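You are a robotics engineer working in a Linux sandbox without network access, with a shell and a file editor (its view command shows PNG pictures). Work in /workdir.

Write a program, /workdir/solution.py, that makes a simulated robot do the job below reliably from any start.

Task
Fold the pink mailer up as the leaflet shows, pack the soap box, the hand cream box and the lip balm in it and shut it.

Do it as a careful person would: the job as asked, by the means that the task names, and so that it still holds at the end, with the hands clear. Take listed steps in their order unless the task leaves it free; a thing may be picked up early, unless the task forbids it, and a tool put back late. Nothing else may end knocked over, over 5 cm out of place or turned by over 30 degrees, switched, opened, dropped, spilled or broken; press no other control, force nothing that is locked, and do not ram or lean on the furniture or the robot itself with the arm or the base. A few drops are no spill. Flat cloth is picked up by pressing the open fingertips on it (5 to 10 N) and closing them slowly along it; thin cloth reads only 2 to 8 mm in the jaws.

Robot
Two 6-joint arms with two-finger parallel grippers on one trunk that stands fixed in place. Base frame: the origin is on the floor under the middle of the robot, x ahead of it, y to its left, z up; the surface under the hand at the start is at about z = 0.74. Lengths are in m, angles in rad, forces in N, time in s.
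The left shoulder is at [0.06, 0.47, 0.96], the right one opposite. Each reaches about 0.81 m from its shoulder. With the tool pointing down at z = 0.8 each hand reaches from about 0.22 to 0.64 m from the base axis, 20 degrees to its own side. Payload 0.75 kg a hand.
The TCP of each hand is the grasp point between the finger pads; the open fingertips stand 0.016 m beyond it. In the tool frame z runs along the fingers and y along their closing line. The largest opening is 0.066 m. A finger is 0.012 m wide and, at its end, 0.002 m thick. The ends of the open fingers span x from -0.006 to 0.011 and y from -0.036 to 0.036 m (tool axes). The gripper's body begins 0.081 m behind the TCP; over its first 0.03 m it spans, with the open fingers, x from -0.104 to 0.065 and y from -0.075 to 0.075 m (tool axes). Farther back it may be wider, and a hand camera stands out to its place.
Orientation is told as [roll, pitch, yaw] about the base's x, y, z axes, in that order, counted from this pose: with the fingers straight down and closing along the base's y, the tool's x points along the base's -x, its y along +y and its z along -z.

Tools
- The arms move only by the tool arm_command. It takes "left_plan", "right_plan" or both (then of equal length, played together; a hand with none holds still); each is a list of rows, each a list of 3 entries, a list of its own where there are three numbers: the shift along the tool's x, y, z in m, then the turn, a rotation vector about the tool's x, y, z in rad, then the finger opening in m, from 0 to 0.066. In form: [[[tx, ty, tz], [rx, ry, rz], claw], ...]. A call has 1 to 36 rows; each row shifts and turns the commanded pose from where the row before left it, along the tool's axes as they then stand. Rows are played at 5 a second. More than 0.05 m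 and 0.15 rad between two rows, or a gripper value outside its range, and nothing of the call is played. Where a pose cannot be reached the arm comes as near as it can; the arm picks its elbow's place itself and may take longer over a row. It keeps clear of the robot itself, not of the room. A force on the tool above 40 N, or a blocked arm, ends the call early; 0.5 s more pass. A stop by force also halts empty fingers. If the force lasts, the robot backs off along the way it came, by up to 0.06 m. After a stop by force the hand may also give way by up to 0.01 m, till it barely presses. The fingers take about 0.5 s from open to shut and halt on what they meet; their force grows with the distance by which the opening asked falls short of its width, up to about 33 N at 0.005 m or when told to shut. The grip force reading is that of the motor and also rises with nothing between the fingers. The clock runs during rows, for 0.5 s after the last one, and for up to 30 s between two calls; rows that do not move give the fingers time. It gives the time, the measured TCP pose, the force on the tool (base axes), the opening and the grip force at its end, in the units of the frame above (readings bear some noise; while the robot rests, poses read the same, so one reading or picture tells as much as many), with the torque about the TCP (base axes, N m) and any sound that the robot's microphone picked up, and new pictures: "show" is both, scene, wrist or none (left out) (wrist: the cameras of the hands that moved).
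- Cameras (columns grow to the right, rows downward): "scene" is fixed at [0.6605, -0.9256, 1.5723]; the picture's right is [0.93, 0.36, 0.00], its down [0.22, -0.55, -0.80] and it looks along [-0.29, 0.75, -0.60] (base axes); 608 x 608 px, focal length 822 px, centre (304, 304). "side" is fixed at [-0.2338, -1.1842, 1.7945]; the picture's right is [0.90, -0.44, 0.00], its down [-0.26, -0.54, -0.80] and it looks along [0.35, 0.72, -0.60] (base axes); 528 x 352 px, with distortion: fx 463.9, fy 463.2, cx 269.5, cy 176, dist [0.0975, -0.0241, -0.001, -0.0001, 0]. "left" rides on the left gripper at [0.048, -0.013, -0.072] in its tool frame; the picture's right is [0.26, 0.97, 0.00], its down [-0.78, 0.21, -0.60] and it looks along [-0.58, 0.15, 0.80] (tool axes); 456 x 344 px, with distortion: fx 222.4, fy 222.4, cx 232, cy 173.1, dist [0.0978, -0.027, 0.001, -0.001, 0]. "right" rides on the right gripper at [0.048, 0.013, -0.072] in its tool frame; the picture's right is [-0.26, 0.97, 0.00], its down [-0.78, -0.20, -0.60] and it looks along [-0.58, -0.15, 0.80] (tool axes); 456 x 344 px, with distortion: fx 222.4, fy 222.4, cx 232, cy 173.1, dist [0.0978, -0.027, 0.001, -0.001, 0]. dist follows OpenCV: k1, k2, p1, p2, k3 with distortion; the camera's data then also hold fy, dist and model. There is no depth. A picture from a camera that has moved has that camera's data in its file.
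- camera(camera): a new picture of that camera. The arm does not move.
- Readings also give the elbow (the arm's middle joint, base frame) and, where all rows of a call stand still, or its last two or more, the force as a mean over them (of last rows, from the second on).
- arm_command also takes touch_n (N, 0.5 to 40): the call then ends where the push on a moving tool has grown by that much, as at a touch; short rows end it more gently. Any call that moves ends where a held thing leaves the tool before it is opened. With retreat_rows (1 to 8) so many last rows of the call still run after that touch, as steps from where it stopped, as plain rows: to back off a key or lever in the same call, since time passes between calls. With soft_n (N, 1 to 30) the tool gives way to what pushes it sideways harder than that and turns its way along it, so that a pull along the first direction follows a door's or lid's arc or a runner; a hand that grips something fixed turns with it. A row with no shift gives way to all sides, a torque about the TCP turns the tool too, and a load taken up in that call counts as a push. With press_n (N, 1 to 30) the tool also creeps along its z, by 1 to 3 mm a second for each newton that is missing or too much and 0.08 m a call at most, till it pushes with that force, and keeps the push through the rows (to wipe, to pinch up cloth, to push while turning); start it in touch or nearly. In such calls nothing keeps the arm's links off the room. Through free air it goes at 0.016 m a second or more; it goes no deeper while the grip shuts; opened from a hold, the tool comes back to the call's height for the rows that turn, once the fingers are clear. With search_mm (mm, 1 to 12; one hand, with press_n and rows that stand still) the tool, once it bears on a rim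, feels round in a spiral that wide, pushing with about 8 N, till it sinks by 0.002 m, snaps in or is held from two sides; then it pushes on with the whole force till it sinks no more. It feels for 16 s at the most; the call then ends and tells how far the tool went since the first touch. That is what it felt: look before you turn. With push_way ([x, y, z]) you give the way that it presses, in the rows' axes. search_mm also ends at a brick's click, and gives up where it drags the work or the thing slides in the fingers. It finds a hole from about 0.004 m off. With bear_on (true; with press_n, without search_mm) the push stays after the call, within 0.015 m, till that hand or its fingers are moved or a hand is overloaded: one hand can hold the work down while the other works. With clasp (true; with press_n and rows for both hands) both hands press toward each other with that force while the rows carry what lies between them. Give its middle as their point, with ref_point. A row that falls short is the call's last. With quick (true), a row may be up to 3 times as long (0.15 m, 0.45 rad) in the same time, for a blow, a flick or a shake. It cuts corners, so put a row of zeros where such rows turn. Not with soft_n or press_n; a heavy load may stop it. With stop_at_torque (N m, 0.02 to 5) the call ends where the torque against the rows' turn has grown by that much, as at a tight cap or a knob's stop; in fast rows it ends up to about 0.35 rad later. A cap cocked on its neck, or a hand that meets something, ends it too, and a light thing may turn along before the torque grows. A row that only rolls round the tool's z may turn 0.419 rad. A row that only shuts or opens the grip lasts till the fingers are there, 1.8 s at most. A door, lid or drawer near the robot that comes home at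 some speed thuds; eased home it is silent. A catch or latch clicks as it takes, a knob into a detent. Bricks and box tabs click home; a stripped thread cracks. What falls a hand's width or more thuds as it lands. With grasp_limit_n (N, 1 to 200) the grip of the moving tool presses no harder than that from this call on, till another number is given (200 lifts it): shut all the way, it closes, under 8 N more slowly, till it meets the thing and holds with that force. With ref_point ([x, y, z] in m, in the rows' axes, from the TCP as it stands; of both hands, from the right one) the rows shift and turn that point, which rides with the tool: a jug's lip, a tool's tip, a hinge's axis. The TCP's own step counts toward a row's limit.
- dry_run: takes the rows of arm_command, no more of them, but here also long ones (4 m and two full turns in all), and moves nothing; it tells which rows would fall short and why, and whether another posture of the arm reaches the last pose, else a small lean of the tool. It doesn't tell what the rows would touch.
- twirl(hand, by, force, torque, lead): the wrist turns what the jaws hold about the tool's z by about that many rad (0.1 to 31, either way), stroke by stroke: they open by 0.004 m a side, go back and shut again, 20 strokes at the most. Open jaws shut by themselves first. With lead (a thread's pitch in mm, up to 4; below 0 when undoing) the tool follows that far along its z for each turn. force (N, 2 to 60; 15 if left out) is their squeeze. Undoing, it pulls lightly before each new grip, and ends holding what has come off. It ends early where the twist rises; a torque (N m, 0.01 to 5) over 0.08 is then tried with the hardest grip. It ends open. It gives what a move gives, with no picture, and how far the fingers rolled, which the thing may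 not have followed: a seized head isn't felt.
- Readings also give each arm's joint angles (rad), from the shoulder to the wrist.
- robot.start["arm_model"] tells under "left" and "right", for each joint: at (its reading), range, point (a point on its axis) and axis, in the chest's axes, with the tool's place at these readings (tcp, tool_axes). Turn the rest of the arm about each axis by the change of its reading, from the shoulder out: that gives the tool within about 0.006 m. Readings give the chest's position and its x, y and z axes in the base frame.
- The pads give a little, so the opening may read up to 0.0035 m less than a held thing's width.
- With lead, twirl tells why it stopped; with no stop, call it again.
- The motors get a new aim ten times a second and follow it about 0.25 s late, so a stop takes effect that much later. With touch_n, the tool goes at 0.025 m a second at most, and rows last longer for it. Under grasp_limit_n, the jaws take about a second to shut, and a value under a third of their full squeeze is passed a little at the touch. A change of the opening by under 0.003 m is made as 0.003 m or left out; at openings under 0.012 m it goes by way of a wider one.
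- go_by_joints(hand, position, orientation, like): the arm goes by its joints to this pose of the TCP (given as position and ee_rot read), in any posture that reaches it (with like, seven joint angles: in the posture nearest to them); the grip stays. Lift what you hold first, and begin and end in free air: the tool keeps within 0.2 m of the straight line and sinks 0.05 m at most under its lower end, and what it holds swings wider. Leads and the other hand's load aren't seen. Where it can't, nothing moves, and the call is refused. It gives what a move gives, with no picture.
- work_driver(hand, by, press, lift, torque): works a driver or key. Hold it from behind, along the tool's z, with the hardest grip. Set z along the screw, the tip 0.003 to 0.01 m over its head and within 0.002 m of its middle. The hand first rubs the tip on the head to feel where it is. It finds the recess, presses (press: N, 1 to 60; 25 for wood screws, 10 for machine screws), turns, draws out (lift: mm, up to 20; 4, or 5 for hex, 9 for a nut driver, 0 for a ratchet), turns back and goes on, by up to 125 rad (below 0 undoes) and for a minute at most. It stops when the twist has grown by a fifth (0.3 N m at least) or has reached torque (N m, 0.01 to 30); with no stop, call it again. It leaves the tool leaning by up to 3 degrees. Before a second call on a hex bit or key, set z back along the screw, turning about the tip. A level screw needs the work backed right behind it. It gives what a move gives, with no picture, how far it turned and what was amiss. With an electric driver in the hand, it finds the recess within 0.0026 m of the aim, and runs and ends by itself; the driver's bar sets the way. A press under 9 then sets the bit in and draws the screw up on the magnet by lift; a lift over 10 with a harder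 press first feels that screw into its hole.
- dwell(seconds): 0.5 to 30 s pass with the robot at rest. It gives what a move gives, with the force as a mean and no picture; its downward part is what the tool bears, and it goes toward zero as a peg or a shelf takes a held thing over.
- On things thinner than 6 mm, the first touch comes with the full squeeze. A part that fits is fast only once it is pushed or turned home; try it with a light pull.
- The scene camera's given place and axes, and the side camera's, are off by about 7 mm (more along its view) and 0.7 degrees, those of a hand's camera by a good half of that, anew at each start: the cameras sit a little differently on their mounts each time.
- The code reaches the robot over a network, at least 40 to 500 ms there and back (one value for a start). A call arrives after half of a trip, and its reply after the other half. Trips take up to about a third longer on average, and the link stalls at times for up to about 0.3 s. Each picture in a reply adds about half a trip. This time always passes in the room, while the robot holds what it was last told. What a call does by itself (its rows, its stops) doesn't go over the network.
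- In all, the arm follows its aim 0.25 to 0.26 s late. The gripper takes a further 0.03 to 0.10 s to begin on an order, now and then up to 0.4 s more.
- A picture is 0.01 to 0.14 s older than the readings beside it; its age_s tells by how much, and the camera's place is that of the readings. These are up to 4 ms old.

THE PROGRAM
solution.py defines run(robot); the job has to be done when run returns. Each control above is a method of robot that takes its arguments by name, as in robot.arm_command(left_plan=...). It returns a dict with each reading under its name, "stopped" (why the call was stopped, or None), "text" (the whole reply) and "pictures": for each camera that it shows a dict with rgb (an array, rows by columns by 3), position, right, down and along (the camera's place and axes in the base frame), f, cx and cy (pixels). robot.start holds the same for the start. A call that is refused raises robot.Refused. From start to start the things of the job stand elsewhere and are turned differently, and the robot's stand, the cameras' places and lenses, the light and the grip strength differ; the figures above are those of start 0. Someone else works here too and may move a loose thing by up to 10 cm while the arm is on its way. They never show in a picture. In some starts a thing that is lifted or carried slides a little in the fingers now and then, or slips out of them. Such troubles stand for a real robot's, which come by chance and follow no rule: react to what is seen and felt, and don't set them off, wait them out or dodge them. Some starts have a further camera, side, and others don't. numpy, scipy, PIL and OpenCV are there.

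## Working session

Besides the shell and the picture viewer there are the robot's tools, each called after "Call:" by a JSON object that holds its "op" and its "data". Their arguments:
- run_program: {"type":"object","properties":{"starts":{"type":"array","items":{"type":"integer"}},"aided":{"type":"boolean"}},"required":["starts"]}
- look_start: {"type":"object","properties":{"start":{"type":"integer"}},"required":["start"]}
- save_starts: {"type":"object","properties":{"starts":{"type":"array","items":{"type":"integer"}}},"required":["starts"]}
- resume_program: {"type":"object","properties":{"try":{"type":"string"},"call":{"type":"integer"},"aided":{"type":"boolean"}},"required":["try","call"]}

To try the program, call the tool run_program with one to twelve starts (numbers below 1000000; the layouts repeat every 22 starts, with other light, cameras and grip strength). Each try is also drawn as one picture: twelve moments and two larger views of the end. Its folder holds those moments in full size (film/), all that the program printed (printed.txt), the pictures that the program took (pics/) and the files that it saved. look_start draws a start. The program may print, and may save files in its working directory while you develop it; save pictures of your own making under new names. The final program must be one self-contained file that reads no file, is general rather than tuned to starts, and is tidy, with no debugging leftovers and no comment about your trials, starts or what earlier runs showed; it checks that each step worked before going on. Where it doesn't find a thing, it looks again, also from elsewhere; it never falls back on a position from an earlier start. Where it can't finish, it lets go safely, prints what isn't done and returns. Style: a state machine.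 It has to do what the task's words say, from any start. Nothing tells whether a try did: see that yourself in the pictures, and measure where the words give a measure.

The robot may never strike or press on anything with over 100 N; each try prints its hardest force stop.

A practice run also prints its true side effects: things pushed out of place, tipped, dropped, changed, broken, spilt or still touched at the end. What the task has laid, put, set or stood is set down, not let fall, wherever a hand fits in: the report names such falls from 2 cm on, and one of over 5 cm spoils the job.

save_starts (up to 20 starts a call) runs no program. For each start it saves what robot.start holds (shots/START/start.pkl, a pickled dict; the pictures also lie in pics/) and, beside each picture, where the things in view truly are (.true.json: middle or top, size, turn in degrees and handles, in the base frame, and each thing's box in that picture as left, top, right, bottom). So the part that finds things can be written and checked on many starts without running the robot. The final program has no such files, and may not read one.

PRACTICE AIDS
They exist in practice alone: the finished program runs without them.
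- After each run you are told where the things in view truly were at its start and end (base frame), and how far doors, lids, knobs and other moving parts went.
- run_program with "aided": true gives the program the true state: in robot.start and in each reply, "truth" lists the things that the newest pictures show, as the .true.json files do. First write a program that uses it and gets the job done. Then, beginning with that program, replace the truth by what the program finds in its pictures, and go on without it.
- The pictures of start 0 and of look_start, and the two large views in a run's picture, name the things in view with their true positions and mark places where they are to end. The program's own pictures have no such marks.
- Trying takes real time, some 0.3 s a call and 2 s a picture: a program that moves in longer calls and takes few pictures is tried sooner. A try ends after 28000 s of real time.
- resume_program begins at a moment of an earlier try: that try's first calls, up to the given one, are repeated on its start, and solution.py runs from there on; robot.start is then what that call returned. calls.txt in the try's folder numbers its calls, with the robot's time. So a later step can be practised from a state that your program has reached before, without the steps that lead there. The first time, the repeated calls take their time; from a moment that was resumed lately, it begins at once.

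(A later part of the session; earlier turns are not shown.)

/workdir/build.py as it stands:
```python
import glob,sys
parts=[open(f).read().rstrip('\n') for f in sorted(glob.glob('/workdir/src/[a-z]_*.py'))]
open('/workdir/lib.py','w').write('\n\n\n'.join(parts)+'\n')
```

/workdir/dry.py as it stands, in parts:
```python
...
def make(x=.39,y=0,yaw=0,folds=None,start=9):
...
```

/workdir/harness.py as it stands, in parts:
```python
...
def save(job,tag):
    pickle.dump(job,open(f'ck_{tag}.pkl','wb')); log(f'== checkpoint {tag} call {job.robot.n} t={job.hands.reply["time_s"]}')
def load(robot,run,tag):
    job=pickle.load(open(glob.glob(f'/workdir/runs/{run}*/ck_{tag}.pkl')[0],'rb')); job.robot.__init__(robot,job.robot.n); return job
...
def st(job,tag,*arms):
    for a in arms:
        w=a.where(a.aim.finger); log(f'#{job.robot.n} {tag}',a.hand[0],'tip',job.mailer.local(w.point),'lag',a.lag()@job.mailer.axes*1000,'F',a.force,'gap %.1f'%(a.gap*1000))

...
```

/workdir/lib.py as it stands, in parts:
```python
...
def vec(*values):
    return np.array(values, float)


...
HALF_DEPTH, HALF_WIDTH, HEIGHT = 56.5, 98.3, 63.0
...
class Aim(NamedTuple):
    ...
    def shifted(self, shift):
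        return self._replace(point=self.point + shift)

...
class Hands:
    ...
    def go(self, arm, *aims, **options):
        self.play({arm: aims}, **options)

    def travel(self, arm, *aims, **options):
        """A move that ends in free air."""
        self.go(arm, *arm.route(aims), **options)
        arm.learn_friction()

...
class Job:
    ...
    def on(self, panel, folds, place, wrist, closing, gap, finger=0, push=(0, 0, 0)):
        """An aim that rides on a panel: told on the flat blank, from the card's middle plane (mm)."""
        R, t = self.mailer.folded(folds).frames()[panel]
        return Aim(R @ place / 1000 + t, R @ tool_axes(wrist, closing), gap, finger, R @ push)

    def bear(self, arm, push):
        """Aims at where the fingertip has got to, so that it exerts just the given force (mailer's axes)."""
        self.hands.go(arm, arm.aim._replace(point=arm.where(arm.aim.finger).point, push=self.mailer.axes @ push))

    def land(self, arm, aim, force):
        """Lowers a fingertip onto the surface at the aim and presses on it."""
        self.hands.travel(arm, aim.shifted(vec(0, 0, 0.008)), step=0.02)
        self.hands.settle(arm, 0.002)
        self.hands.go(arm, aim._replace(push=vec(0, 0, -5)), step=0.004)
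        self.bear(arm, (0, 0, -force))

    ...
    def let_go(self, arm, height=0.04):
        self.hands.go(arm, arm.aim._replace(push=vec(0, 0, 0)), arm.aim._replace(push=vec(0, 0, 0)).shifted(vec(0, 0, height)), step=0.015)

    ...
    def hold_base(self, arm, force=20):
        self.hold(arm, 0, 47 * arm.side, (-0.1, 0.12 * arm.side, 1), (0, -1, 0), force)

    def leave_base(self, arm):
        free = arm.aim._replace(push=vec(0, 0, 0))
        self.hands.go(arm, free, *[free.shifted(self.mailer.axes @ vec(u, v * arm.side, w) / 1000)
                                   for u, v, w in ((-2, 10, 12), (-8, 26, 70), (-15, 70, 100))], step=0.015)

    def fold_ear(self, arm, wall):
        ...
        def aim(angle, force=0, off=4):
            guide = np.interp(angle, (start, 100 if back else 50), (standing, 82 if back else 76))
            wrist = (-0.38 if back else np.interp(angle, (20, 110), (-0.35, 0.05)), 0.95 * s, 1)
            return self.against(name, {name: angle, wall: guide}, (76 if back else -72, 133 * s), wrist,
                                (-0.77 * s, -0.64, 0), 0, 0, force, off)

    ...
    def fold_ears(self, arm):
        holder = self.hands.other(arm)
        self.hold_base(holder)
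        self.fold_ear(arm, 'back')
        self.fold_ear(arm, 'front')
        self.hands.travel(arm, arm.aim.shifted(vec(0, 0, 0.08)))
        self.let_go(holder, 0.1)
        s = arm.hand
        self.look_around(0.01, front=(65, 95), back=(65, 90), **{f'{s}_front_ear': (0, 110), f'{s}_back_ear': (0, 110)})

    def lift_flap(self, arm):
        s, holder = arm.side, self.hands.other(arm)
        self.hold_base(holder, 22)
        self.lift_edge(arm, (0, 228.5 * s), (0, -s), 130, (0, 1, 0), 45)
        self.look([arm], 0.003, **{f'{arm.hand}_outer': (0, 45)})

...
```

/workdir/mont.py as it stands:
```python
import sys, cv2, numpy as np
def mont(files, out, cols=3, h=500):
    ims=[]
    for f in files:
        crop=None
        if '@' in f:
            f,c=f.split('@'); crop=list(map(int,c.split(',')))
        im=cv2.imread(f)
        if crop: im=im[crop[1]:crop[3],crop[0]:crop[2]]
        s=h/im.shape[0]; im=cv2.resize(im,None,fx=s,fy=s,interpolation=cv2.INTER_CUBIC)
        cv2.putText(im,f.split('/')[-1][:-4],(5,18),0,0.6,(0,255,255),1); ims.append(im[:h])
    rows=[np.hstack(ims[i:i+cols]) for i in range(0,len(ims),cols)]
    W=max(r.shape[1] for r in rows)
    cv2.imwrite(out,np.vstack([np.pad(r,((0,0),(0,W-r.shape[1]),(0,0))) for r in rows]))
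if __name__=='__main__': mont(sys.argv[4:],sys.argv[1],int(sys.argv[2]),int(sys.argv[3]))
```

```bash
cd /workdir; ls runs | tail -12; cat runs/044*/log.txt; cat last.sh; cat dry.py clear.py
```

```text
033_start9
034_start9
035_start9
036_start9
037_start9
038_start9
039_start9
040_start9
041_start9
042_start9
043_start9
044_start9
#262 wall (np.float64(90.0), 0, 2) l tip [ -3.8 100.1  91.5] lag [1.7 1.4 0.5] F [-1.   2.8  0.8] gap 0.0
  #264 T: ([0.395, 0.004, 0.741], 0, 0) L.inner 6, L.top 19, R.front ear 88, R.back ear 81, L.outer 83, front 81, L.front ear 93, L.back ear 86, back 69, L.lid wing 10
#265 wall (89, 45, 7) l tip [-7.2 73.  84.8] lag [7.1 8.8 2.7] F [0.9 0.  2.6] gap 0.0
  #267 T: ([0.395, 0.004, 0.741], 0, 0) L.inner 13, L.top 39, R.front ear 88, R.back ear 81, L.outer 93, L.front ear 107, front 81, L.back ear 100, back 69, L.lid wing 10
#268 wall (89, 75, 8) l tip [-6.6 66.1 70.9] lag [6.3 6.6 4.7] F [-0.7 -1.3  4.4] gap 33.5
  #270 T: ([0.395, 0.004, 0.741], 0, 0) L.top 61, L.inner 32, R.front ear 88, L.outer 89, L.front ear 93, R.back ear 81, L.back ear 98, front 81, back 69
#274 ear pinched r tip [ 35.5 -96.5  48.1] lag [ 0.6 -0.9 -0.3] F [-2.4 -0.6  1.3] gap 1.9
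#275 upright r tip [ 17.3 -96.1  34.9] lag [ 4.1 -1.4  3. ] F [-0.1  0.6 12.1] gap 2.2
  #277 T: ([0.394, 0.003, 0.741], -1, 0) L.top 66, R.back ear 86, L.inner 32, R.front ear 88, L.outer 88, L.front ear 93, L.back ear 89, R.lid wing 1, L.lid wing -2, back 92
== checkpoint half call 277 t=490.9
280 wall (89, 105, 11) [88.2 73.3 73.   nan  nan] roll 146.3 gap 33.5 grip 1.3 F [-1.  -2.2  4.2] tip [-6.4 75.2 49.9]
283 wall (89, 120, 10) [88.6 73.5 83.6  nan  nan] roll 157.1 gap 33.8 grip 1.4 F [-2.5 -2.1  3.7] tip [-3.8 79.9 43.6]
286 wall (89, 135, 8) [88.9 72.  90.   nan  nan] roll 162.0 gap 37.3 grip 0.7 F [-1.6  0.2  3.3] tip [-0.9 78.9 34. ]
289 wall (89, 150, 6) [88.9 70.8 92.4  nan  nan] roll 163.2 gap 37.0 grip 0.6 F [-1.8  0.3  3. ] tip [ 2.2 77.3 24.8]
292 wall (90, 162, 3, 0.024) [89.1 70.  97.1 81.5  nan] roll 167.1 gap 24.0 grip 0.5 F [-0.6  0.9  1.5] tip [ 3.7 78.4 17.7]
295 wall (90, 174, 1, 0.014) [ 89.6  70.1 105.3   nan  91.4] roll 175.4 gap 13.2 grip 6.3 F [ 0.  -1.   5.7] tip [ 3.6 85.7 16. ]
298 clamped [ 90.   69.  111.    nan  91.4] roll 180.0 gap 8.6 grip 10.4 F [ 1.5 -1.   1. ] tip [ 3.3 94.4 15. ]
301 gap 0.013 [ 89.9  67.7 108.3   nan  91.4] roll 176.0 gap 13.0 grip 0.6 F [ 1.2 -2.1 -0.8] tip [ 1.6 92.6 15.1]
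304 gap 0.02 [ 89.7  66.8 105.4  82.3  91.4] roll 172.2 gap 20.3 grip 0.3 F [ 1.7 -1.2 -0.8] tip [ 0.2 92.9 13.9]
#!/bin/bash
# usage: last.sh [cols] [h] [n] [glob] -> log and montage of the last run's pictures
D=$(ls -dt runs/*/ | head -1); echo $D; cat $D/log.txt 2>/dev/null | cut -c1-220
F=$(ls $D/${4:-pics/*scene.png} | grep -v /000_ | tail -${3:-12}); [ -n "$F" ] && python3 mont.py v/a.png ${1:-3} ${2:-400} $F
"""offline: plays Job methods with a perfect arm; reports reach, joints, clearances"""
import lib,pickle,numpy as np,harness,inspect,clear
from lib import *
np.set_printoptions(precision=0,suppress=True,linewidth=220)
lib.wlog=lib.st=lib.truth=lib.save=lib.seen=lambda *a,**k:None; lib.log=lambda *a:None
class Fake:
    def __init__(s,start): s.start=start
VERB=0; STATE={}; TRACE=[]; LIMIT=6
_folded=Mailer.folded; _init=Aim.__new__
def make(x=.39,y=0,yaw=0,folds=None,start=9):
    j=Job(Fake(pickle.load(open(f'/workdir/shots/{start}/start.pkl','rb')))); j.mailer=Mailer(x,y,yaw,folds); H=j.hands
    for name in('on','against'):
        if hasattr(j,name):
            def wrap(f):
                def g(panel,folds,*a,**k):
                    aim=f(panel,folds,*a,**k); STATE[id(aim.axes)]=(aim.axes,j.mailer.folded(folds),panel); return aim
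                return g
            setattr(j,name,wrap(getattr(j,name)))
    def play(paths,step=.03,rest=0,**k):
        f=[x for x in inspect.stack()[1:] if x.function not in('go','travel','play','settle')][0]
        res={a:dict(miss=0,Q=[],C={}) for a in paths}
        for aims in zip(*paths.values()):
            a0={arm:arm.aim for arm in paths}
            for i in range(1,5):
                for arm,aim in zip(paths,aims): arm.command(a0[arm].toward(aim,i/4))
                for arm,aim in zip(paths,aims):
                    r=res[arm]; r['Q'].append(arm.wanted); r['miss']=max(r['miss'],arm.miss(arm.aim,arm.wanted))
                    s=STATE.get(id(aim.axes))
                    if i==4 or (i==2 and not s):
                        m=s[1] if s else j.mailer; TRACE.append((f.function,arm.hand,arm.aim,m))
                        for kk,v in clear.clearances(arm.aim,m,H.other(arm).aim).items(): r['C'][kk]=min(v,r['C'].get(kk,999))
        for arm,r in res.items():
            arm.joints=arm.wanted.copy(); arm.gap=arm.aim.gap; Q=np.degrees(r['Q'])
            C={k:v for k,v in r['C'].items() if v<(LIMIT+8 if k.endswith(('hand','platform','table','caddy')) else LIMIT) and ('tip' not in k or v<-1 or 'hand' in k)}
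            bad=r['miss']>.001 or np.abs(Q[:,4]).min()<14 or C
            if bad or VERB: print(f'{f.function}:{f.lineno}',arm.hand[0],'MISS %.0f'%(r['miss']*1e3) if r['miss']>.001 else '',Q[-1],'Q6 %.0f'%np.abs(Q[:,4]).min() if np.abs(Q[:,4]).min()<20 else '',harness.short(clear.worst(C,5,True)))
    H.play=play; H.wait=lambda s:None; H.settle=lambda *a,**k:None; j.look=lambda *a,**k:None
    H.play({a:[j.parked(a)] for a in (j.left,j.right)})
    return j
"""dev only: clearances between gripper parts and the mailer, table, platform, other hand"""
import numpy as np,pickle,cv2
from lib import *
np.set_printoptions(precision=0,suppress=True,linewidth=220)
def _hex(c,n=(5,5,7)):
    c=np.array(c,float).reshape(2,2,2,3); out=[]
    for k,a in enumerate(np.linspace(0,1,n[2])):
        for i,b in enumerate(np.linspace(0,1,n[0])):
            for j,d in enumerate(np.linspace(0,1,n[1])):
                if k in(0,n[2]-1) or i in(0,n[0]-1) or j in(0,n[1]-1):
                    p=c[0]*(1-a)+c[1]*a; p=p[0]*(1-b)+p[1]*b; out.append(p[0]*(1-d)+p[1]*d)
    return np.array(out)
def _box(x,y,z,n=(6,6,4)): return _hex([(a,b,c) for c in z for a in x for b in y],n)
FING=_hex([(x,y,16) for x in(-1,9) for y in(0,2)]+[(x,y,-42) for x in(-28,22) for y in(0,24)],(5,3,13))
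ROOT=_box((-28,22),(0,24),(-42,-66),(5,3,4))
FIX={'rail':_box((-32,25),(-75,75),(-66,-95),(6,14,4)),'cam':_box((25,65),(-30,30),(-70,-110),(5,6,5)),
     'brk':_box((-104,-32),(-22,22),(-92,-130),(8,5,5)),'wrist':_box((-32,32),(-35,35),(-95,-230),(6,6,12))}
def parts(aim):
    g=aim.gap*500; P={}
    for s,n in((1,'f+'),(-1,'f-')):
        F=(np.vstack([FING,ROOT])+(0,g,0))*(1,s,1); P[n+'tip']=F[F[:,2]>4]; P[n]=F[F[:,2]<=4]
    P.update(FIX)
    return {k:v/1000@aim.axes.T+aim.tcp for k,v in P.items()}
def plate_dist(P,plate,R,t):
    q=(P-t)@R; o=plate.outline[:,:2]; e=np.roll(o,-1,0)-o; d=q[:,None,:2]-o
    s=np.clip((d*e).sum(-1)/(e*e).sum(-1),0,1); d2=np.linalg.norm(d-s[...,None]*e,axis=-1).min(1)
    cr=((o[:,1]>q[:,None,1])!=(np.roll(o,-1,0)[:,1]>q[:,None,1]))&(q[:,None,0]<o[:,0]+e[:,0]*(q[:,None,1]-o[:,1])/(e[:,1]+1e-12))
    d2=np.where(cr.sum(1)%2,0,d2); dz=np.abs(q[:,2])-plate.half[2]
    return np.where(d2>0,np.hypot(d2,np.maximum(dz,0)),dz)
def clearances(aim,mailer,other=None,skip=()):
    P=parts(aim); out={}
    for name,(R,t) in mailer.frames().items():
        for k,p in P.items():
            if (k,name) in skip or name in skip or k in skip: continue
            out[f'{k}|{name}']=plate_dist(p,PANELS[name][3],R,t).min()*1000
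    for k,p in P.items():
        if 'tip' not in k and k not in('f+','f-'): out[f'{k}|table']=(p[:,2].min()-TABLE)*1000
        out[f'{k}|caddy']=np.max([np.abs(p[:,0]-.375)-.07,p[:,1]+.335,p[:,2]-TABLE-.15],axis=0).min()*1000
        out[f'{k}|platform']=np.maximum(p[:,0]-.18,p[:,2]-.83).min()*1000
    if other is not None:
        from scipy.spatial import cKDTree
        O=cKDTree(np.vstack(list(parts(other).values())))
        for k,p in P.items(): out[f'{k}|hand']=O.query(p)[0].min()*1000
    return out
def worst(c,n=4,tips=False):
    return ', '.join(f'{k} {v:.0f}' for k,v in sorted(((k,v) for k,v in c.items() if tips or 'tip' not in k),key=lambda x:x[1])[:n])
def reach(arm,aim):
    q=arm.posture(aim); return np.degrees(q),round(1000*arm.miss(aim,q))

def best_pose(arm,make_aim,x0,scale,samples,skip=(),n=400,cap=25,seed=0):
    """random search of the parameters of make_aim for the largest clearance over samples [(mailer, other aim)]"""
    rng=np.random.default_rng(seed); q0=arm.posture(make_aim(np.array(x0,float)))
    def score(x):
        aim=make_aim(x); q=arm.inverse(aim,q0); C={}
        for m,o in samples:
            for k,v in clearances(aim,m,o,skip).items():
                if 'tip' not in k or 'hand' in k: C[k]=min(v-(8 if k.endswith(('hand','platform','table','caddy')) else 0),C.get(k,999))
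        v=np.array(list(C.values()))
        return min(v.min(),cap)-0.05*np.clip(cap-v,0,None).sum()-3000*max(0,arm.miss(aim,q)-.0003)-max(0,22-abs(np.degrees(q[4])))-max(0,45-np.degrees(q[2]))*.3-.5*np.sum(((x-x0)/scale)**2),C,q
    x=np.array(x0,float); x0=x.copy(); b=score(x)
    for i in range(n):
        y=x+rng.normal(size=len(x))*scale*(1-i/n)**2*(rng.random(len(x))<.6); s=score(y)
        if s[0]>b[0]: x,b=y,s
    print(np.round(x,2).tolist(),'score %.0f'%b[0],worst(b[1],5,True),np.degrees(b[2])); return x

def best_path(arm,make,x0,scale,skip=(),n=200,cap=15,seed=0,soft=()):
    """make(x) -> [(aim, mailer, other aim)]; random search for the largest clearance"""
    rng=np.random.default_rng(seed); q0=arm.posture(make(np.array(x0,float))[0][0])
    def score(x):
        C={}; q=q0; pen=0; Q=[]
        for aim,m,o in make(x):
            q=arm.inverse(aim,q); Q.append(np.degrees(q))
            pen=max(pen,3000*max(0,arm.miss(aim,q)-.0003)+max(0,22-abs(Q[-1][4]))+max(0,45-Q[-1][2])*.3+max(0,abs(Q[-1][5])-160)+max(0,abs(Q[-1][3])-160))
            for k,v in clearances(aim,m,o,skip).items():
                if 'tip' not in k or 'hand' in k: C[k]=min(v-(10 if k.endswith(('hand','platform','table','caddy')) else 0)+(cap-2 if k.startswith('f') and k.split('|')[1] in soft else 0),C.get(k,999))
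        v=np.array(list(C.values()))
        return min(v.min(),cap)-0.05*np.clip(cap-v,0,None).sum()-pen-.3*np.sum(((x-x0)/scale)**2),C,Q
    x=np.array(x0,float); x0=x.copy(); b=score(x)
    for i in range(n):
        y=x+rng.normal(size=len(x))*scale*(1-i/n)**1.5*(rng.random(len(x))<.6); s=score(y)
        if s[0]>b[0]: x,b=y,s
    print(np.round(x,2).tolist(),'score %.0f'%b[0],harness_short(worst(b[1],4,True)),b[2][0],b[2][-1],flush=True); return x
def harness_short(s): return s.replace('left ','L.').replace('right ','R.')
def cl(a): return (np.cos(np.radians(a)),np.sin(np.radians(a)),0)
```

View /workdir/start0/pics/000_scene.png

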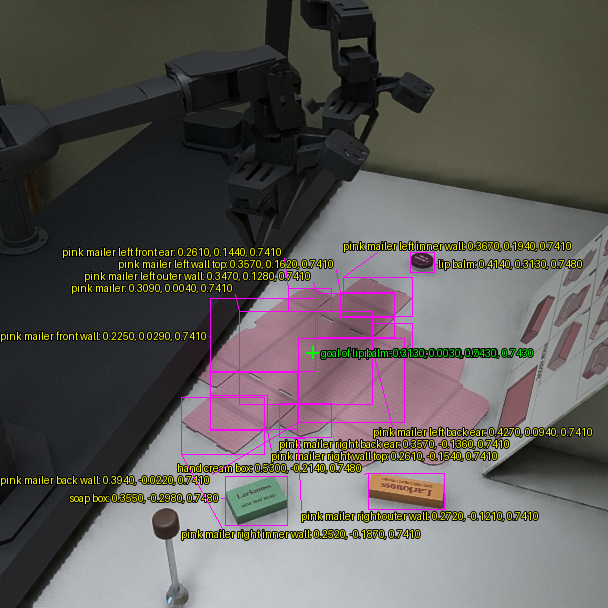

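```bash
cd /workdir
python3 - <<'E'
import re
s=open('src/f_job.py').read()
s=s.replace('''    def leave_base(self, arm):''','''    def hold_front(self, arm, force=20):
        """Takes the front wall between the whole length of the fingers, with their tips pressed on the base."""
        def aim(gap, height):
            return self.on('front', {'front': 88.5}, (-HALF_DEPTH - height, 35 * arm.side, 0), (-1, 0.15 * arm.side, 0), (0, 0, arm.side), gap)

        self.hands.travel(arm, arm.aim.shifted(vec(0, 0, 0.04)), aim(0.04, 100))
        self.hands.travel(arm, aim(0.04, 50), aim(0.022, 25))
        self.land(arm, aim(0.014, 1.5), 2)
        self.hands.go(arm, arm.aim._replace(gap=0), rest=3)
        self.bear(arm, (0, 0, -force))
        st(self, 'front held', arm)

    def leave_front(self, arm):
        free = arm.aim._replace(push=vec(0, 0, 0))
        self.hands.go(arm, free, free._replace(gap=0.025), rest=2)
        self.hands.go(arm, arm.aim.shifted(-0.1 * arm.aim.axes[:, 2]))

    def leave_base(self, arm):''')
s=s.replace("guide = np.interp(angle, (start, 100 if back else 50), (standing, 82 if back else 76))","guide = np.interp(angle, (start, 100), (standing, 82)) if back else 88")
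s=s.replace('''        self.hold_base(holder)
        self.fold_ear(arm, 'back')''','''        self.hold_front(holder)
        self.fold_ear(arm, 'back')''')
s=s.replace("        self.let_go(holder, 0.1)\n        s = arm.hand","        self.leave_front(holder)\n        s = arm.hand")
open('src/f_job.py','w').write(s)
E
python3 build.py; cat > t9.py <<'E'
import dry
from lib import *
j=dry.make(.395,.003,0,{'front':88,'back':75,'left wing':10})
dry.VERB=0
j.fold_ears(j.left); j.fold_ears(j.right)
E
python3 t9.py; grep -n "T:" runs/033*/log.txt | cut -c1-170 | tail -32
```

```text
land:771 r  [ 56.  43.  82.   5.  47. -37.]  f+|front 5, f-|front 6
land:773 r  [ 56.  44.  82.   5.  46. -37.]  f+|front 5, f-|front 5
bear:767 r  [ 56.  44.  82.   5.  46. -37.]  f+|front 5, f-|front 6
hold_front:971 r  [ 56.  44.  82.   5.  46. -37.]  f+tip|front -1, f-tip|front -1, f+|front -1, f-|front -1
bear:767 r  [ 56.  44.  82.   5.  46. -37.]  f+tip|front -1, f-tip|front -1, f+|front -1, f-|front -1
fold_ear:997 l  [ 28.  40. 107.  98.  28.  62.]  f+|L.back ear -1, brk|table 12
fold_ear:1001 l  [ 35.  34. 116. 113.  26.  52.]  f+|L.back ear -1, f-|L.back ear -1, f+tip|L.back ear -1, f-tip|L.back ear -1
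fold_ear:1001 l  [ 39.  37. 109. 111.  22.  59.]  f+|L.back ear 4, rail|L.front ear 5
fold_ear:1005 l  [ 34.  34. 116. 112.  26.  53.]  f+|L.back ear 1
fold_ear:997 l  [ 42.  29. 135. 141.  32.  28.]  f-|L.front ear 4
fold_ear:1001 l  [ 35.  34. 119.  99.  31.  65.]  f-|L.front ear -1, f-tip|L.front ear -1, f+|L.front ear 3
fold_ear:1001 l  [ 38.  38. 108.  83.  35.  87.]  f+|L.front ear 4
fold_ear:1005 l  [ 35.  33. 121. 104.  30.  61.]  f+|L.front ear 5
leave_front:977 r  [ 56.  44.  82.   5.  46. -37.]  f+tip|front -1, f-tip|front -1, f+|front -1, f-|front -1
land:771 l  [ 56.  42.  84.   5.  46. -37.]  f-|front 5, f+|front 6
land:773 l  [ 56.  43.  84.   5.  45. -37.]  f-|front 5, f+|front 5
bear:767 l  [ 56.  43.  84.   5.  45. -37.]  f-|front 5, f+|front 6
hold_front:971 l  [ 56.  43.  84.   5.  45. -37.]  f+tip|front -1, f-tip|front -1, f+|front -1, f-|front -1
bear:767 l  [ 56.  43.  84.   5.  45. -37.]  f+tip|front -1, f-tip|front -1, f+|front -1, f-|front -1
fold_ear:997 r  [ 29.  40. 106.  98.  27.  63.]  f-|R.back ear -1, wrist|caddy -1, brk|caddy 6, brk|table 12
fold_ear:1001 r  [ 35.  35. 115. 113.  25.  53.]  f+|R.back ear -1, f-|R.back ear -1, f-tip|R.back ear -1, f+tip|R.back ear -1, wrist|caddy 10
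fold_ear:1001 r  [ 40.  38. 108. 111.  21.  60.]  f-|R.back ear 4, rail|R.front ear 5
fold_ear:1005 r  [ 34.  35. 115. 112.  25.  53.]  f-|R.back ear 1
fold_ear:997 r  [ 43.  29. 134. 141.  31.  29.]  f+|R.front ear 4
fold_ear:1001 r  [ 36.  34. 118.  99.  31.  66.]  f+|R.front ear -1, f+tip|R.front ear -1, f-|R.front ear 3, wrist|caddy 10
fold_ear:1001 r  [ 39.  38. 107.  82.  34.  88.]  f-|R.front ear 4
fold_ear:1005 r  [ 36.  33. 120. 104.  30.  61.]  f-|R.front ear 5
leave_front:977 l  [ 56.  43.  84.   5.  45. -37.]  f+tip|front -1, f-tip|front -1, f+|front -1, f-|front -1
4:  #59 T: ([0.338, 0.007, 0.741], 2, 0) R.back ear 1, lid 15, R.lid wing 1, back 79, R.front ear 1
6:  #63 T: ([0.338, 0.007, 0.745], 2, 2) L.lid wing 7, R.outer 2, R.front ear 2, R.back ear 1, lid 7, back 37
7:  #66 T: ([0.39, 0.006, 0.745], -1, 1) L.lid wing 10, R.front ear 1, lid 4, back 40, R.back ear 1
13:  #95 T: ([0.39, 0.007, 0.741], 0, 0) L.lid wing 3, back 112, lid -12, R.front ear 1
15:  #99 T: ([0.389, 0.004, 0.741], -1, 0) L.lid wing 5, L.back ear -2, lid -11, R.lid wing 1, R.front ear 1
17:  #103 T: ([0.387, 0.004, 0.741], -1, 0) L.lid wing 3, L.back ear -1, R.front ear 1, lid -16, back 114, R.lid wing 1
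19:  #110 T: ([0.387, 0.004, 0.741], -1, 0) L.lid wing 10, L.back ear -1, back 79, lid -3, R.front ear 1
21:  #113 T: ([0.391, 0.006, 0.748], -1, 7) L.lid wing 10, L.back ear -1, R.front ear 1, lid -5, back 69
23:  #121 T: ([0.392, 0.005, 0.746], -1, 5) L.lid wing 10, L.back ear -1, L.outer 1, lid -3, back 75, R.front ear 1
24:  #124 T: ([0.392, 0.005, 0.746], -1, 5) L.lid wing 10, L.outer 1, L.back ear -1, back 75, lid -3, R.front ear 1
26:  #131 T: ([0.392, 0.005, 0.742], -1, 0) L.top 2, front 10, L.back ear -1, L.lid wing 10, back 75, R.front ear 1, lid -3
28:  #133 T: ([0.393, 0.005, 0.742], -1, 1) L.top 1, L.back ear -1, front 28, L.lid wing 10, back 75, R.front ear 1, lid -3
30:  #135 T: ([0.394, 0.005, 0.741], 0, 0) L.top 1, L.back ear -1, front 118, back 75, L.lid wing 10, lid -3, R.front ear 1
32:  #137 T: ([0.394, 0.005, 0.741], 0, 0) L.top 1, L.front ear -9, L.back ear -1, front 142, back 75, L.lid wing 10, lid -3, R.front ear -8
34:  #140 T: ([0.394, 0.005, 0.742], 0, 0) L.top 1, L.front ear -13, front 89, L.back ear -1, L.lid wing 10, back 75, lid -3, R.front ear -13
```

```bash
cd /workdir && grep -n "hold_front\|leave_front" src/f_job.py && cat > solution.py <<'E'
import sys; sys.path.insert(0,'/workdir')
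from lib import *
from harness import *
def run(robot):
    j=load(robot,'033','front')
    j.fold_ears(j.left); save(j,'ears1')
    j.fold_ears(j.right); save(j,'ears2')
    j.lift_flap(j.left); save(j,'flap1')
E
```

```text
240:    def hold_front(self, arm, force=20):
252:    def leave_front(self, arm):
289:        self.hold_front(holder)
293:        self.leave_front(holder)
```

Call:
{"op": "resume_program", "data": {"try": "033_start9", "call": 148, "aided": true}}

```text
start 9: the program ran to its end; ended at 458 s after 115 calls; force stops 0; side effects: giveaway is still touched; picture: runs/045_start9/film.png
truly, at the start (base frame, m): pink mailer middle [0.342, 0.004, 0.741], turned -90.0 degrees; soap box middle [0.456, -0.199, 0.748], turned -177.0 degrees; pink mailer inside top [0.346, 0.005, 0.743], turned -90.0 degrees; hand cream box middle [0.344, -0.295, 0.748], turned 63.0 degrees; lip balm middle [0.6, 0.242, 0.748], turned 17.0 degrees; caddy handle middle [0.375, -0.405, 0.812], turned -180.0 degrees; pink mailer left outer wall middle [0.342, 0.134, 0.741], turned to -0.0 degrees (shut 90.0, open 0.0); pink mailer left wall top middle [0.341, 0.169, 0.741], turned to 0.0 degrees (shut 90.0, open 0.0); pink mailer left front ear middle [0.255, 0.124, 0.741], turned to -0.0 degrees (shut 90.0, open 0.0); pink mailer left inner wall middle [0.341, 0.204, 0.741], turned to 0.0 degrees (shut 90.0, open 0.0); pink mailer left back ear middle [0.428, 0.125, 0.741], turned to 0.0 degrees (shut 90.0, open 0.0); pink mailer right inner wall middle [0.344, -0.195, 0.741], turned to 0.0 degrees (shut 90.0, open 0.0); pink mailer right wall top middle [0.343, -0.16, 0.741], turned to 0.0 degrees (shut 90.0, open 0.0); pink mailer front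 wall middle [0.255, 0.004, 0.741], turned to 0.0 degrees (shut 90.0, open 0.0); pink mailer right back ear middle [0.43, -0.115, 0.741], turned to 0.0 degrees (shut 90.0, open 0.0); pink mailer back wall middle [0.431, 0.005, 0.741], turned to -0.0 degrees (shut 90.0, open 0.0)
truly, at the end (base frame, m): pink mailer middle [0.405, 0.001, 0.741], turned -92.0 degrees; soap box middle [0.485, -0.205, 0.748], turned 176.0 degrees; pink mailer inside top [0.409, 0.001, 0.743], turned -92.0 degrees; hand cream box middle [0.344, -0.295, 0.748], turned 63.0 degrees; lip balm middle [0.6, 0.242, 0.748], turned 17.0 degrees; pink mailer right front ear middle [0.37, -0.094, 0.772], turned to 88.6 degrees (shut 90.0, open 0.0); pink mailer front wall middle [0.348, 0.003, 0.773], turned to 88.2 degrees (shut 90.0, open 0.0); pink mailer right back ear middle [0.452, -0.101, 0.78], turned to 78.3 degrees (shut 90.0, open 0.0); pink mailer right outer wall middle [0.401, -0.129, 0.742], turned to 0.2 degrees (shut 90.0, open 0.0); pink mailer back wall middle [0.478, -0.001, 0.769], turned to 59.6 degrees (shut 90.0, open 0.0); pink mailer left inner wall middle [0.411, 0.197, 0.767], turned to 0.0 degrees (shut 90.0, open 0.0); pink mailer right wall top middle [0.4, -0.164, 0.742], turned to 0.3 degrees (shut 90.0, open 0.0); pink mailer left wall top middle [0.41, 0.163, 0.758], turned to -0.3 degrees (shut 90.0, open 0.0); pink mailer left outer wall middle [0.409, 0.13, 0.75], turned to 14.8 degrees (shut 90.0, open 0.0); pink mailer left front ear middle [0.376, 0.098, 0.772], turned to 86.8 degrees (shut 90.0, open 0.0); pink mailer left back ear middle [0.468, 0.114, 0.775], turned to 35.6 degrees (shut 90.0, open 0.0)
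truly, parts that move: pink mailer left outer wall turns from 90 (shut) to 0 (open) degrees: -0 at the start, -0 to 43.7 on the way, 14.8 at the end; pink mailer left wall top turns from 90 (shut) to 0 (open) degrees: 0 at the start, -0.3 to 10.4 on the way, -0.3 at the end; pink mailer left front ear turns from 90 (shut) to 0 (open) degrees: -0 at the start, -13.3 to 146.2 on the way, 86.8 at the end; pink mailer left inner wall turns from 90 (shut) to 0 (open) degrees: 0 at the start, 0 to 9.4 on the way, 0 at the end; pink mailer left back ear turns from 90 (shut) to 0 (open) degrees: 0 at the start, -6.9 to 55.9 on the way, 35.6 at the end; pink mailer right inner wall turns from 90 (shut) to 0 (open) degrees: 0 at the start, 0 to 0 on the way, -0 at the end; pink mailer right wall top turns from 90 (shut) to 0 (open) degrees: 0 at the start, 0 to 0.3 on the way, 0.3 at the end; pink mailer front wall turns from 90 (shut) to 0 (open) degrees: 0 at the start, 0 to 90.9 on the way, 88.2 at the end
```

```bash
cd /workdir && ./last.sh 4 300 8
```

```text
runs/045_start9/
#156 front held r tip [-54.9 -36.9   1.2] lag [-0.2 -0.4 -0. ] F [-0.2  1.  24.3] gap 1.9
#162 behind l tip [ 78.6 131.   12.8] lag [1.5 2.  2.7] F [ 2.7 -1.  -0.7] gap 0.0
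#163 folded l tip [ 18.5 105.3  25.8] lag [7.6 7.8 0.7] F [ 2.4 -1.4 -1.7] gap 0.0
  #165 T: ([0.399, 0.001, 0.742], -3, 0) front 88, L.back ear 36, L.top 1, L.front ear -13, R.front ear -13, L.lid wing 10, back 72
#166 folded l tip [34.5 66.5 29.5] lag [-3.5  3.  -4.6] F [-2.3  0.7  1.3] gap 0.0
  #168 T: ([0.399, 0.001, 0.742], -3, 0) front 88, L.back ear 36, R.front ear -13, L.front ear -13, L.top 1, back 72, L.lid wing 10, lid -4
  #173 T: ([0.399, 0.001, 0.742], -3, 0) front 88, L.back ear 36, R.front ear -13, L.top 1, L.front ear -13, L.lid wing 10, back 72
#177 behind l tip [-71.1 133.1  16.6] lag [ 0.5 -0.2 -0. ] F [ 1.2 -1.  -2.9] gap 0.0
#178 folded l tip [-22.1 109.9  20.6] lag [-1.1  3.1 -2.3] F [-2.5  2.1  0.9] gap 0.0
  #180 T: ([0.399, 0.001, 0.742], -3, 0) L.front ear 67, front 88, L.top 1, R.front ear -13, L.back ear 36, back 72, R.back ear -1
#181 folded l tip [-26.1  69.7  18. ] lag [-2.3 -0.3 -0. ] F [1.5 5.2 1.7] gap 0.0
  #183 T: ([0.399, 0.001, 0.742], -3, 0) L.front ear 146, front 88, R.front ear -13, L.top 1, L.back ear 36, back 72, R.back ear -1
  #188 T: ([0.399, 0.001, 0.742], -3, 0) front 88, L.front ear 87, R.front ear -13, L.top 1, L.back ear 36, back 72, R.back ear -1
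  #198 SEEN 0.396 0.001 -2 share 0.80 n 1362 err -4 -3 0| front 91/? back 73/? lid -4/? L.front ear 95/87 L.back ear 41/36 L.wing 10/10 R.front ear 0/-13
== checkpoint ears1 call 198 t=335.4
#205 front held l tip [-53.1  30.9   6.5] lag [-0.8  0.8 -1.3] F [-2.6  0.9 21.4] gap 1.9
#208 behind r tip [  82.1 -131.9   13.5] lag [-1.1 -1.2  0.8] F [ 1.  -0.7  2.4] gap 0.0
#209 folded r tip [  27.3 -110.2   27. ] lag [-0.4 -2.9  0.1] F [ 2.3 -0.7 -2. ] gap 0.0
  #211 T: ([0.403, 0.004, 0.744], -2, 2) R.back ear 68, front 91, L.front ear 87, R.front ear -13, R.lid wing 1, back 90, L.back ear 36
#212 folded r tip [ 33.6 -69.2  27.2] lag [-2.8 -0.2 -2.4] F [-2.2 -2.2  2.6] gap 0.0
  #214 T: ([0.403, 0.004, 0.742], -2, 0) R.back ear 132, front 88, L.front ear 87, back 71, R.front ear -13, R.lid wing 1, lid -4
  #219 T: ([0.403, 0.004, 0.742], -2, 0) front 88, L.front ear 87, R.back ear 78, R.lid wing 1, R.front ear -13, back 71, L.back ear 36
#222 behind r tip [ -70.3 -131.4   17.2] lag [-0.2 -1.6 -0.7] F [ 0.9  1.6 -2.3] gap 0.0
#223 folded r tip [ -23.4 -110.9   21.2] lag [ 0.1 -2.2 -2.9] F [-1.7 -1.4  0.4] gap 0.0
  #225 T: ([0.403, 0.004, 0.742], -2, 0) R.front ear 69, front 88, L.front ear 87, R.back ear 78, back 71, L.back ear 36, L.top 1
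#226 folded r tip [-33.4 -65.3  18.9] lag [ 4.7 -4.1 -0.9] F [ 0.1 -2.8  2.7] gap 0.0
  #228 T: ([0.403, 0.004, 0.742], -2, 0) R.front ear 149, front 88, L.front ear 87, R.back ear 78, back 71, L.back ear 36, L.top 1
  #233 T: ([0.403, 0.004, 0.742], -2, 0) front 88, L.front ear 87, R.front ear 89, R.back ear 78, back 71, L.back ear 36, R.lid wing 1
  #243 SEEN 0.401 -0.000 -2 share 0.86 n 1574 err -4 -2 0| front 92/? back 72/? lid -4/? L.front ear 95/87 L.back ear 41/36 L.wing 10/10 R.front ear 101/89 R.back ear 87/78
== checkpoint ears2 call 243 t=426.6
#256 landed l tip [  1.8 236.5   2. ] lag [-0.3  0.2 -0.9] F [-1.8 -0.2  1.2] gap 65.9
#257 at edge l tip [  0.5 226.4   1. ] lag [-1.1 -0.1  0.1] F [-1.7 12.3  1. ] gap 65.9
#258 lifted l tip [ -9.8 170.2  98.2] lag [10.4 17.6 -0.8] F [ 0.7  1.5 -2.5] gap 65.9
  #259 T: ([0.405, 0.001, 0.741], -2, 0) L.inner 9, R.front ear 89, front 88, L.top 10, R.back ear 78, back 54, L.outer 44, L.front ear 87, L.back ear 56
  #263 SEEN 0.401 -0.001 -2 share 0.57 n 717 err -4 -2 0| front 92/88 back 72/60 lid -4/? L.front ear 95/87 L.back ear 41/36 L.outer 14/15 L.wing 10/? R.front ear 101/89 R.back ear 87/78
== checkpoint flap1 call 263 t=457.1
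```

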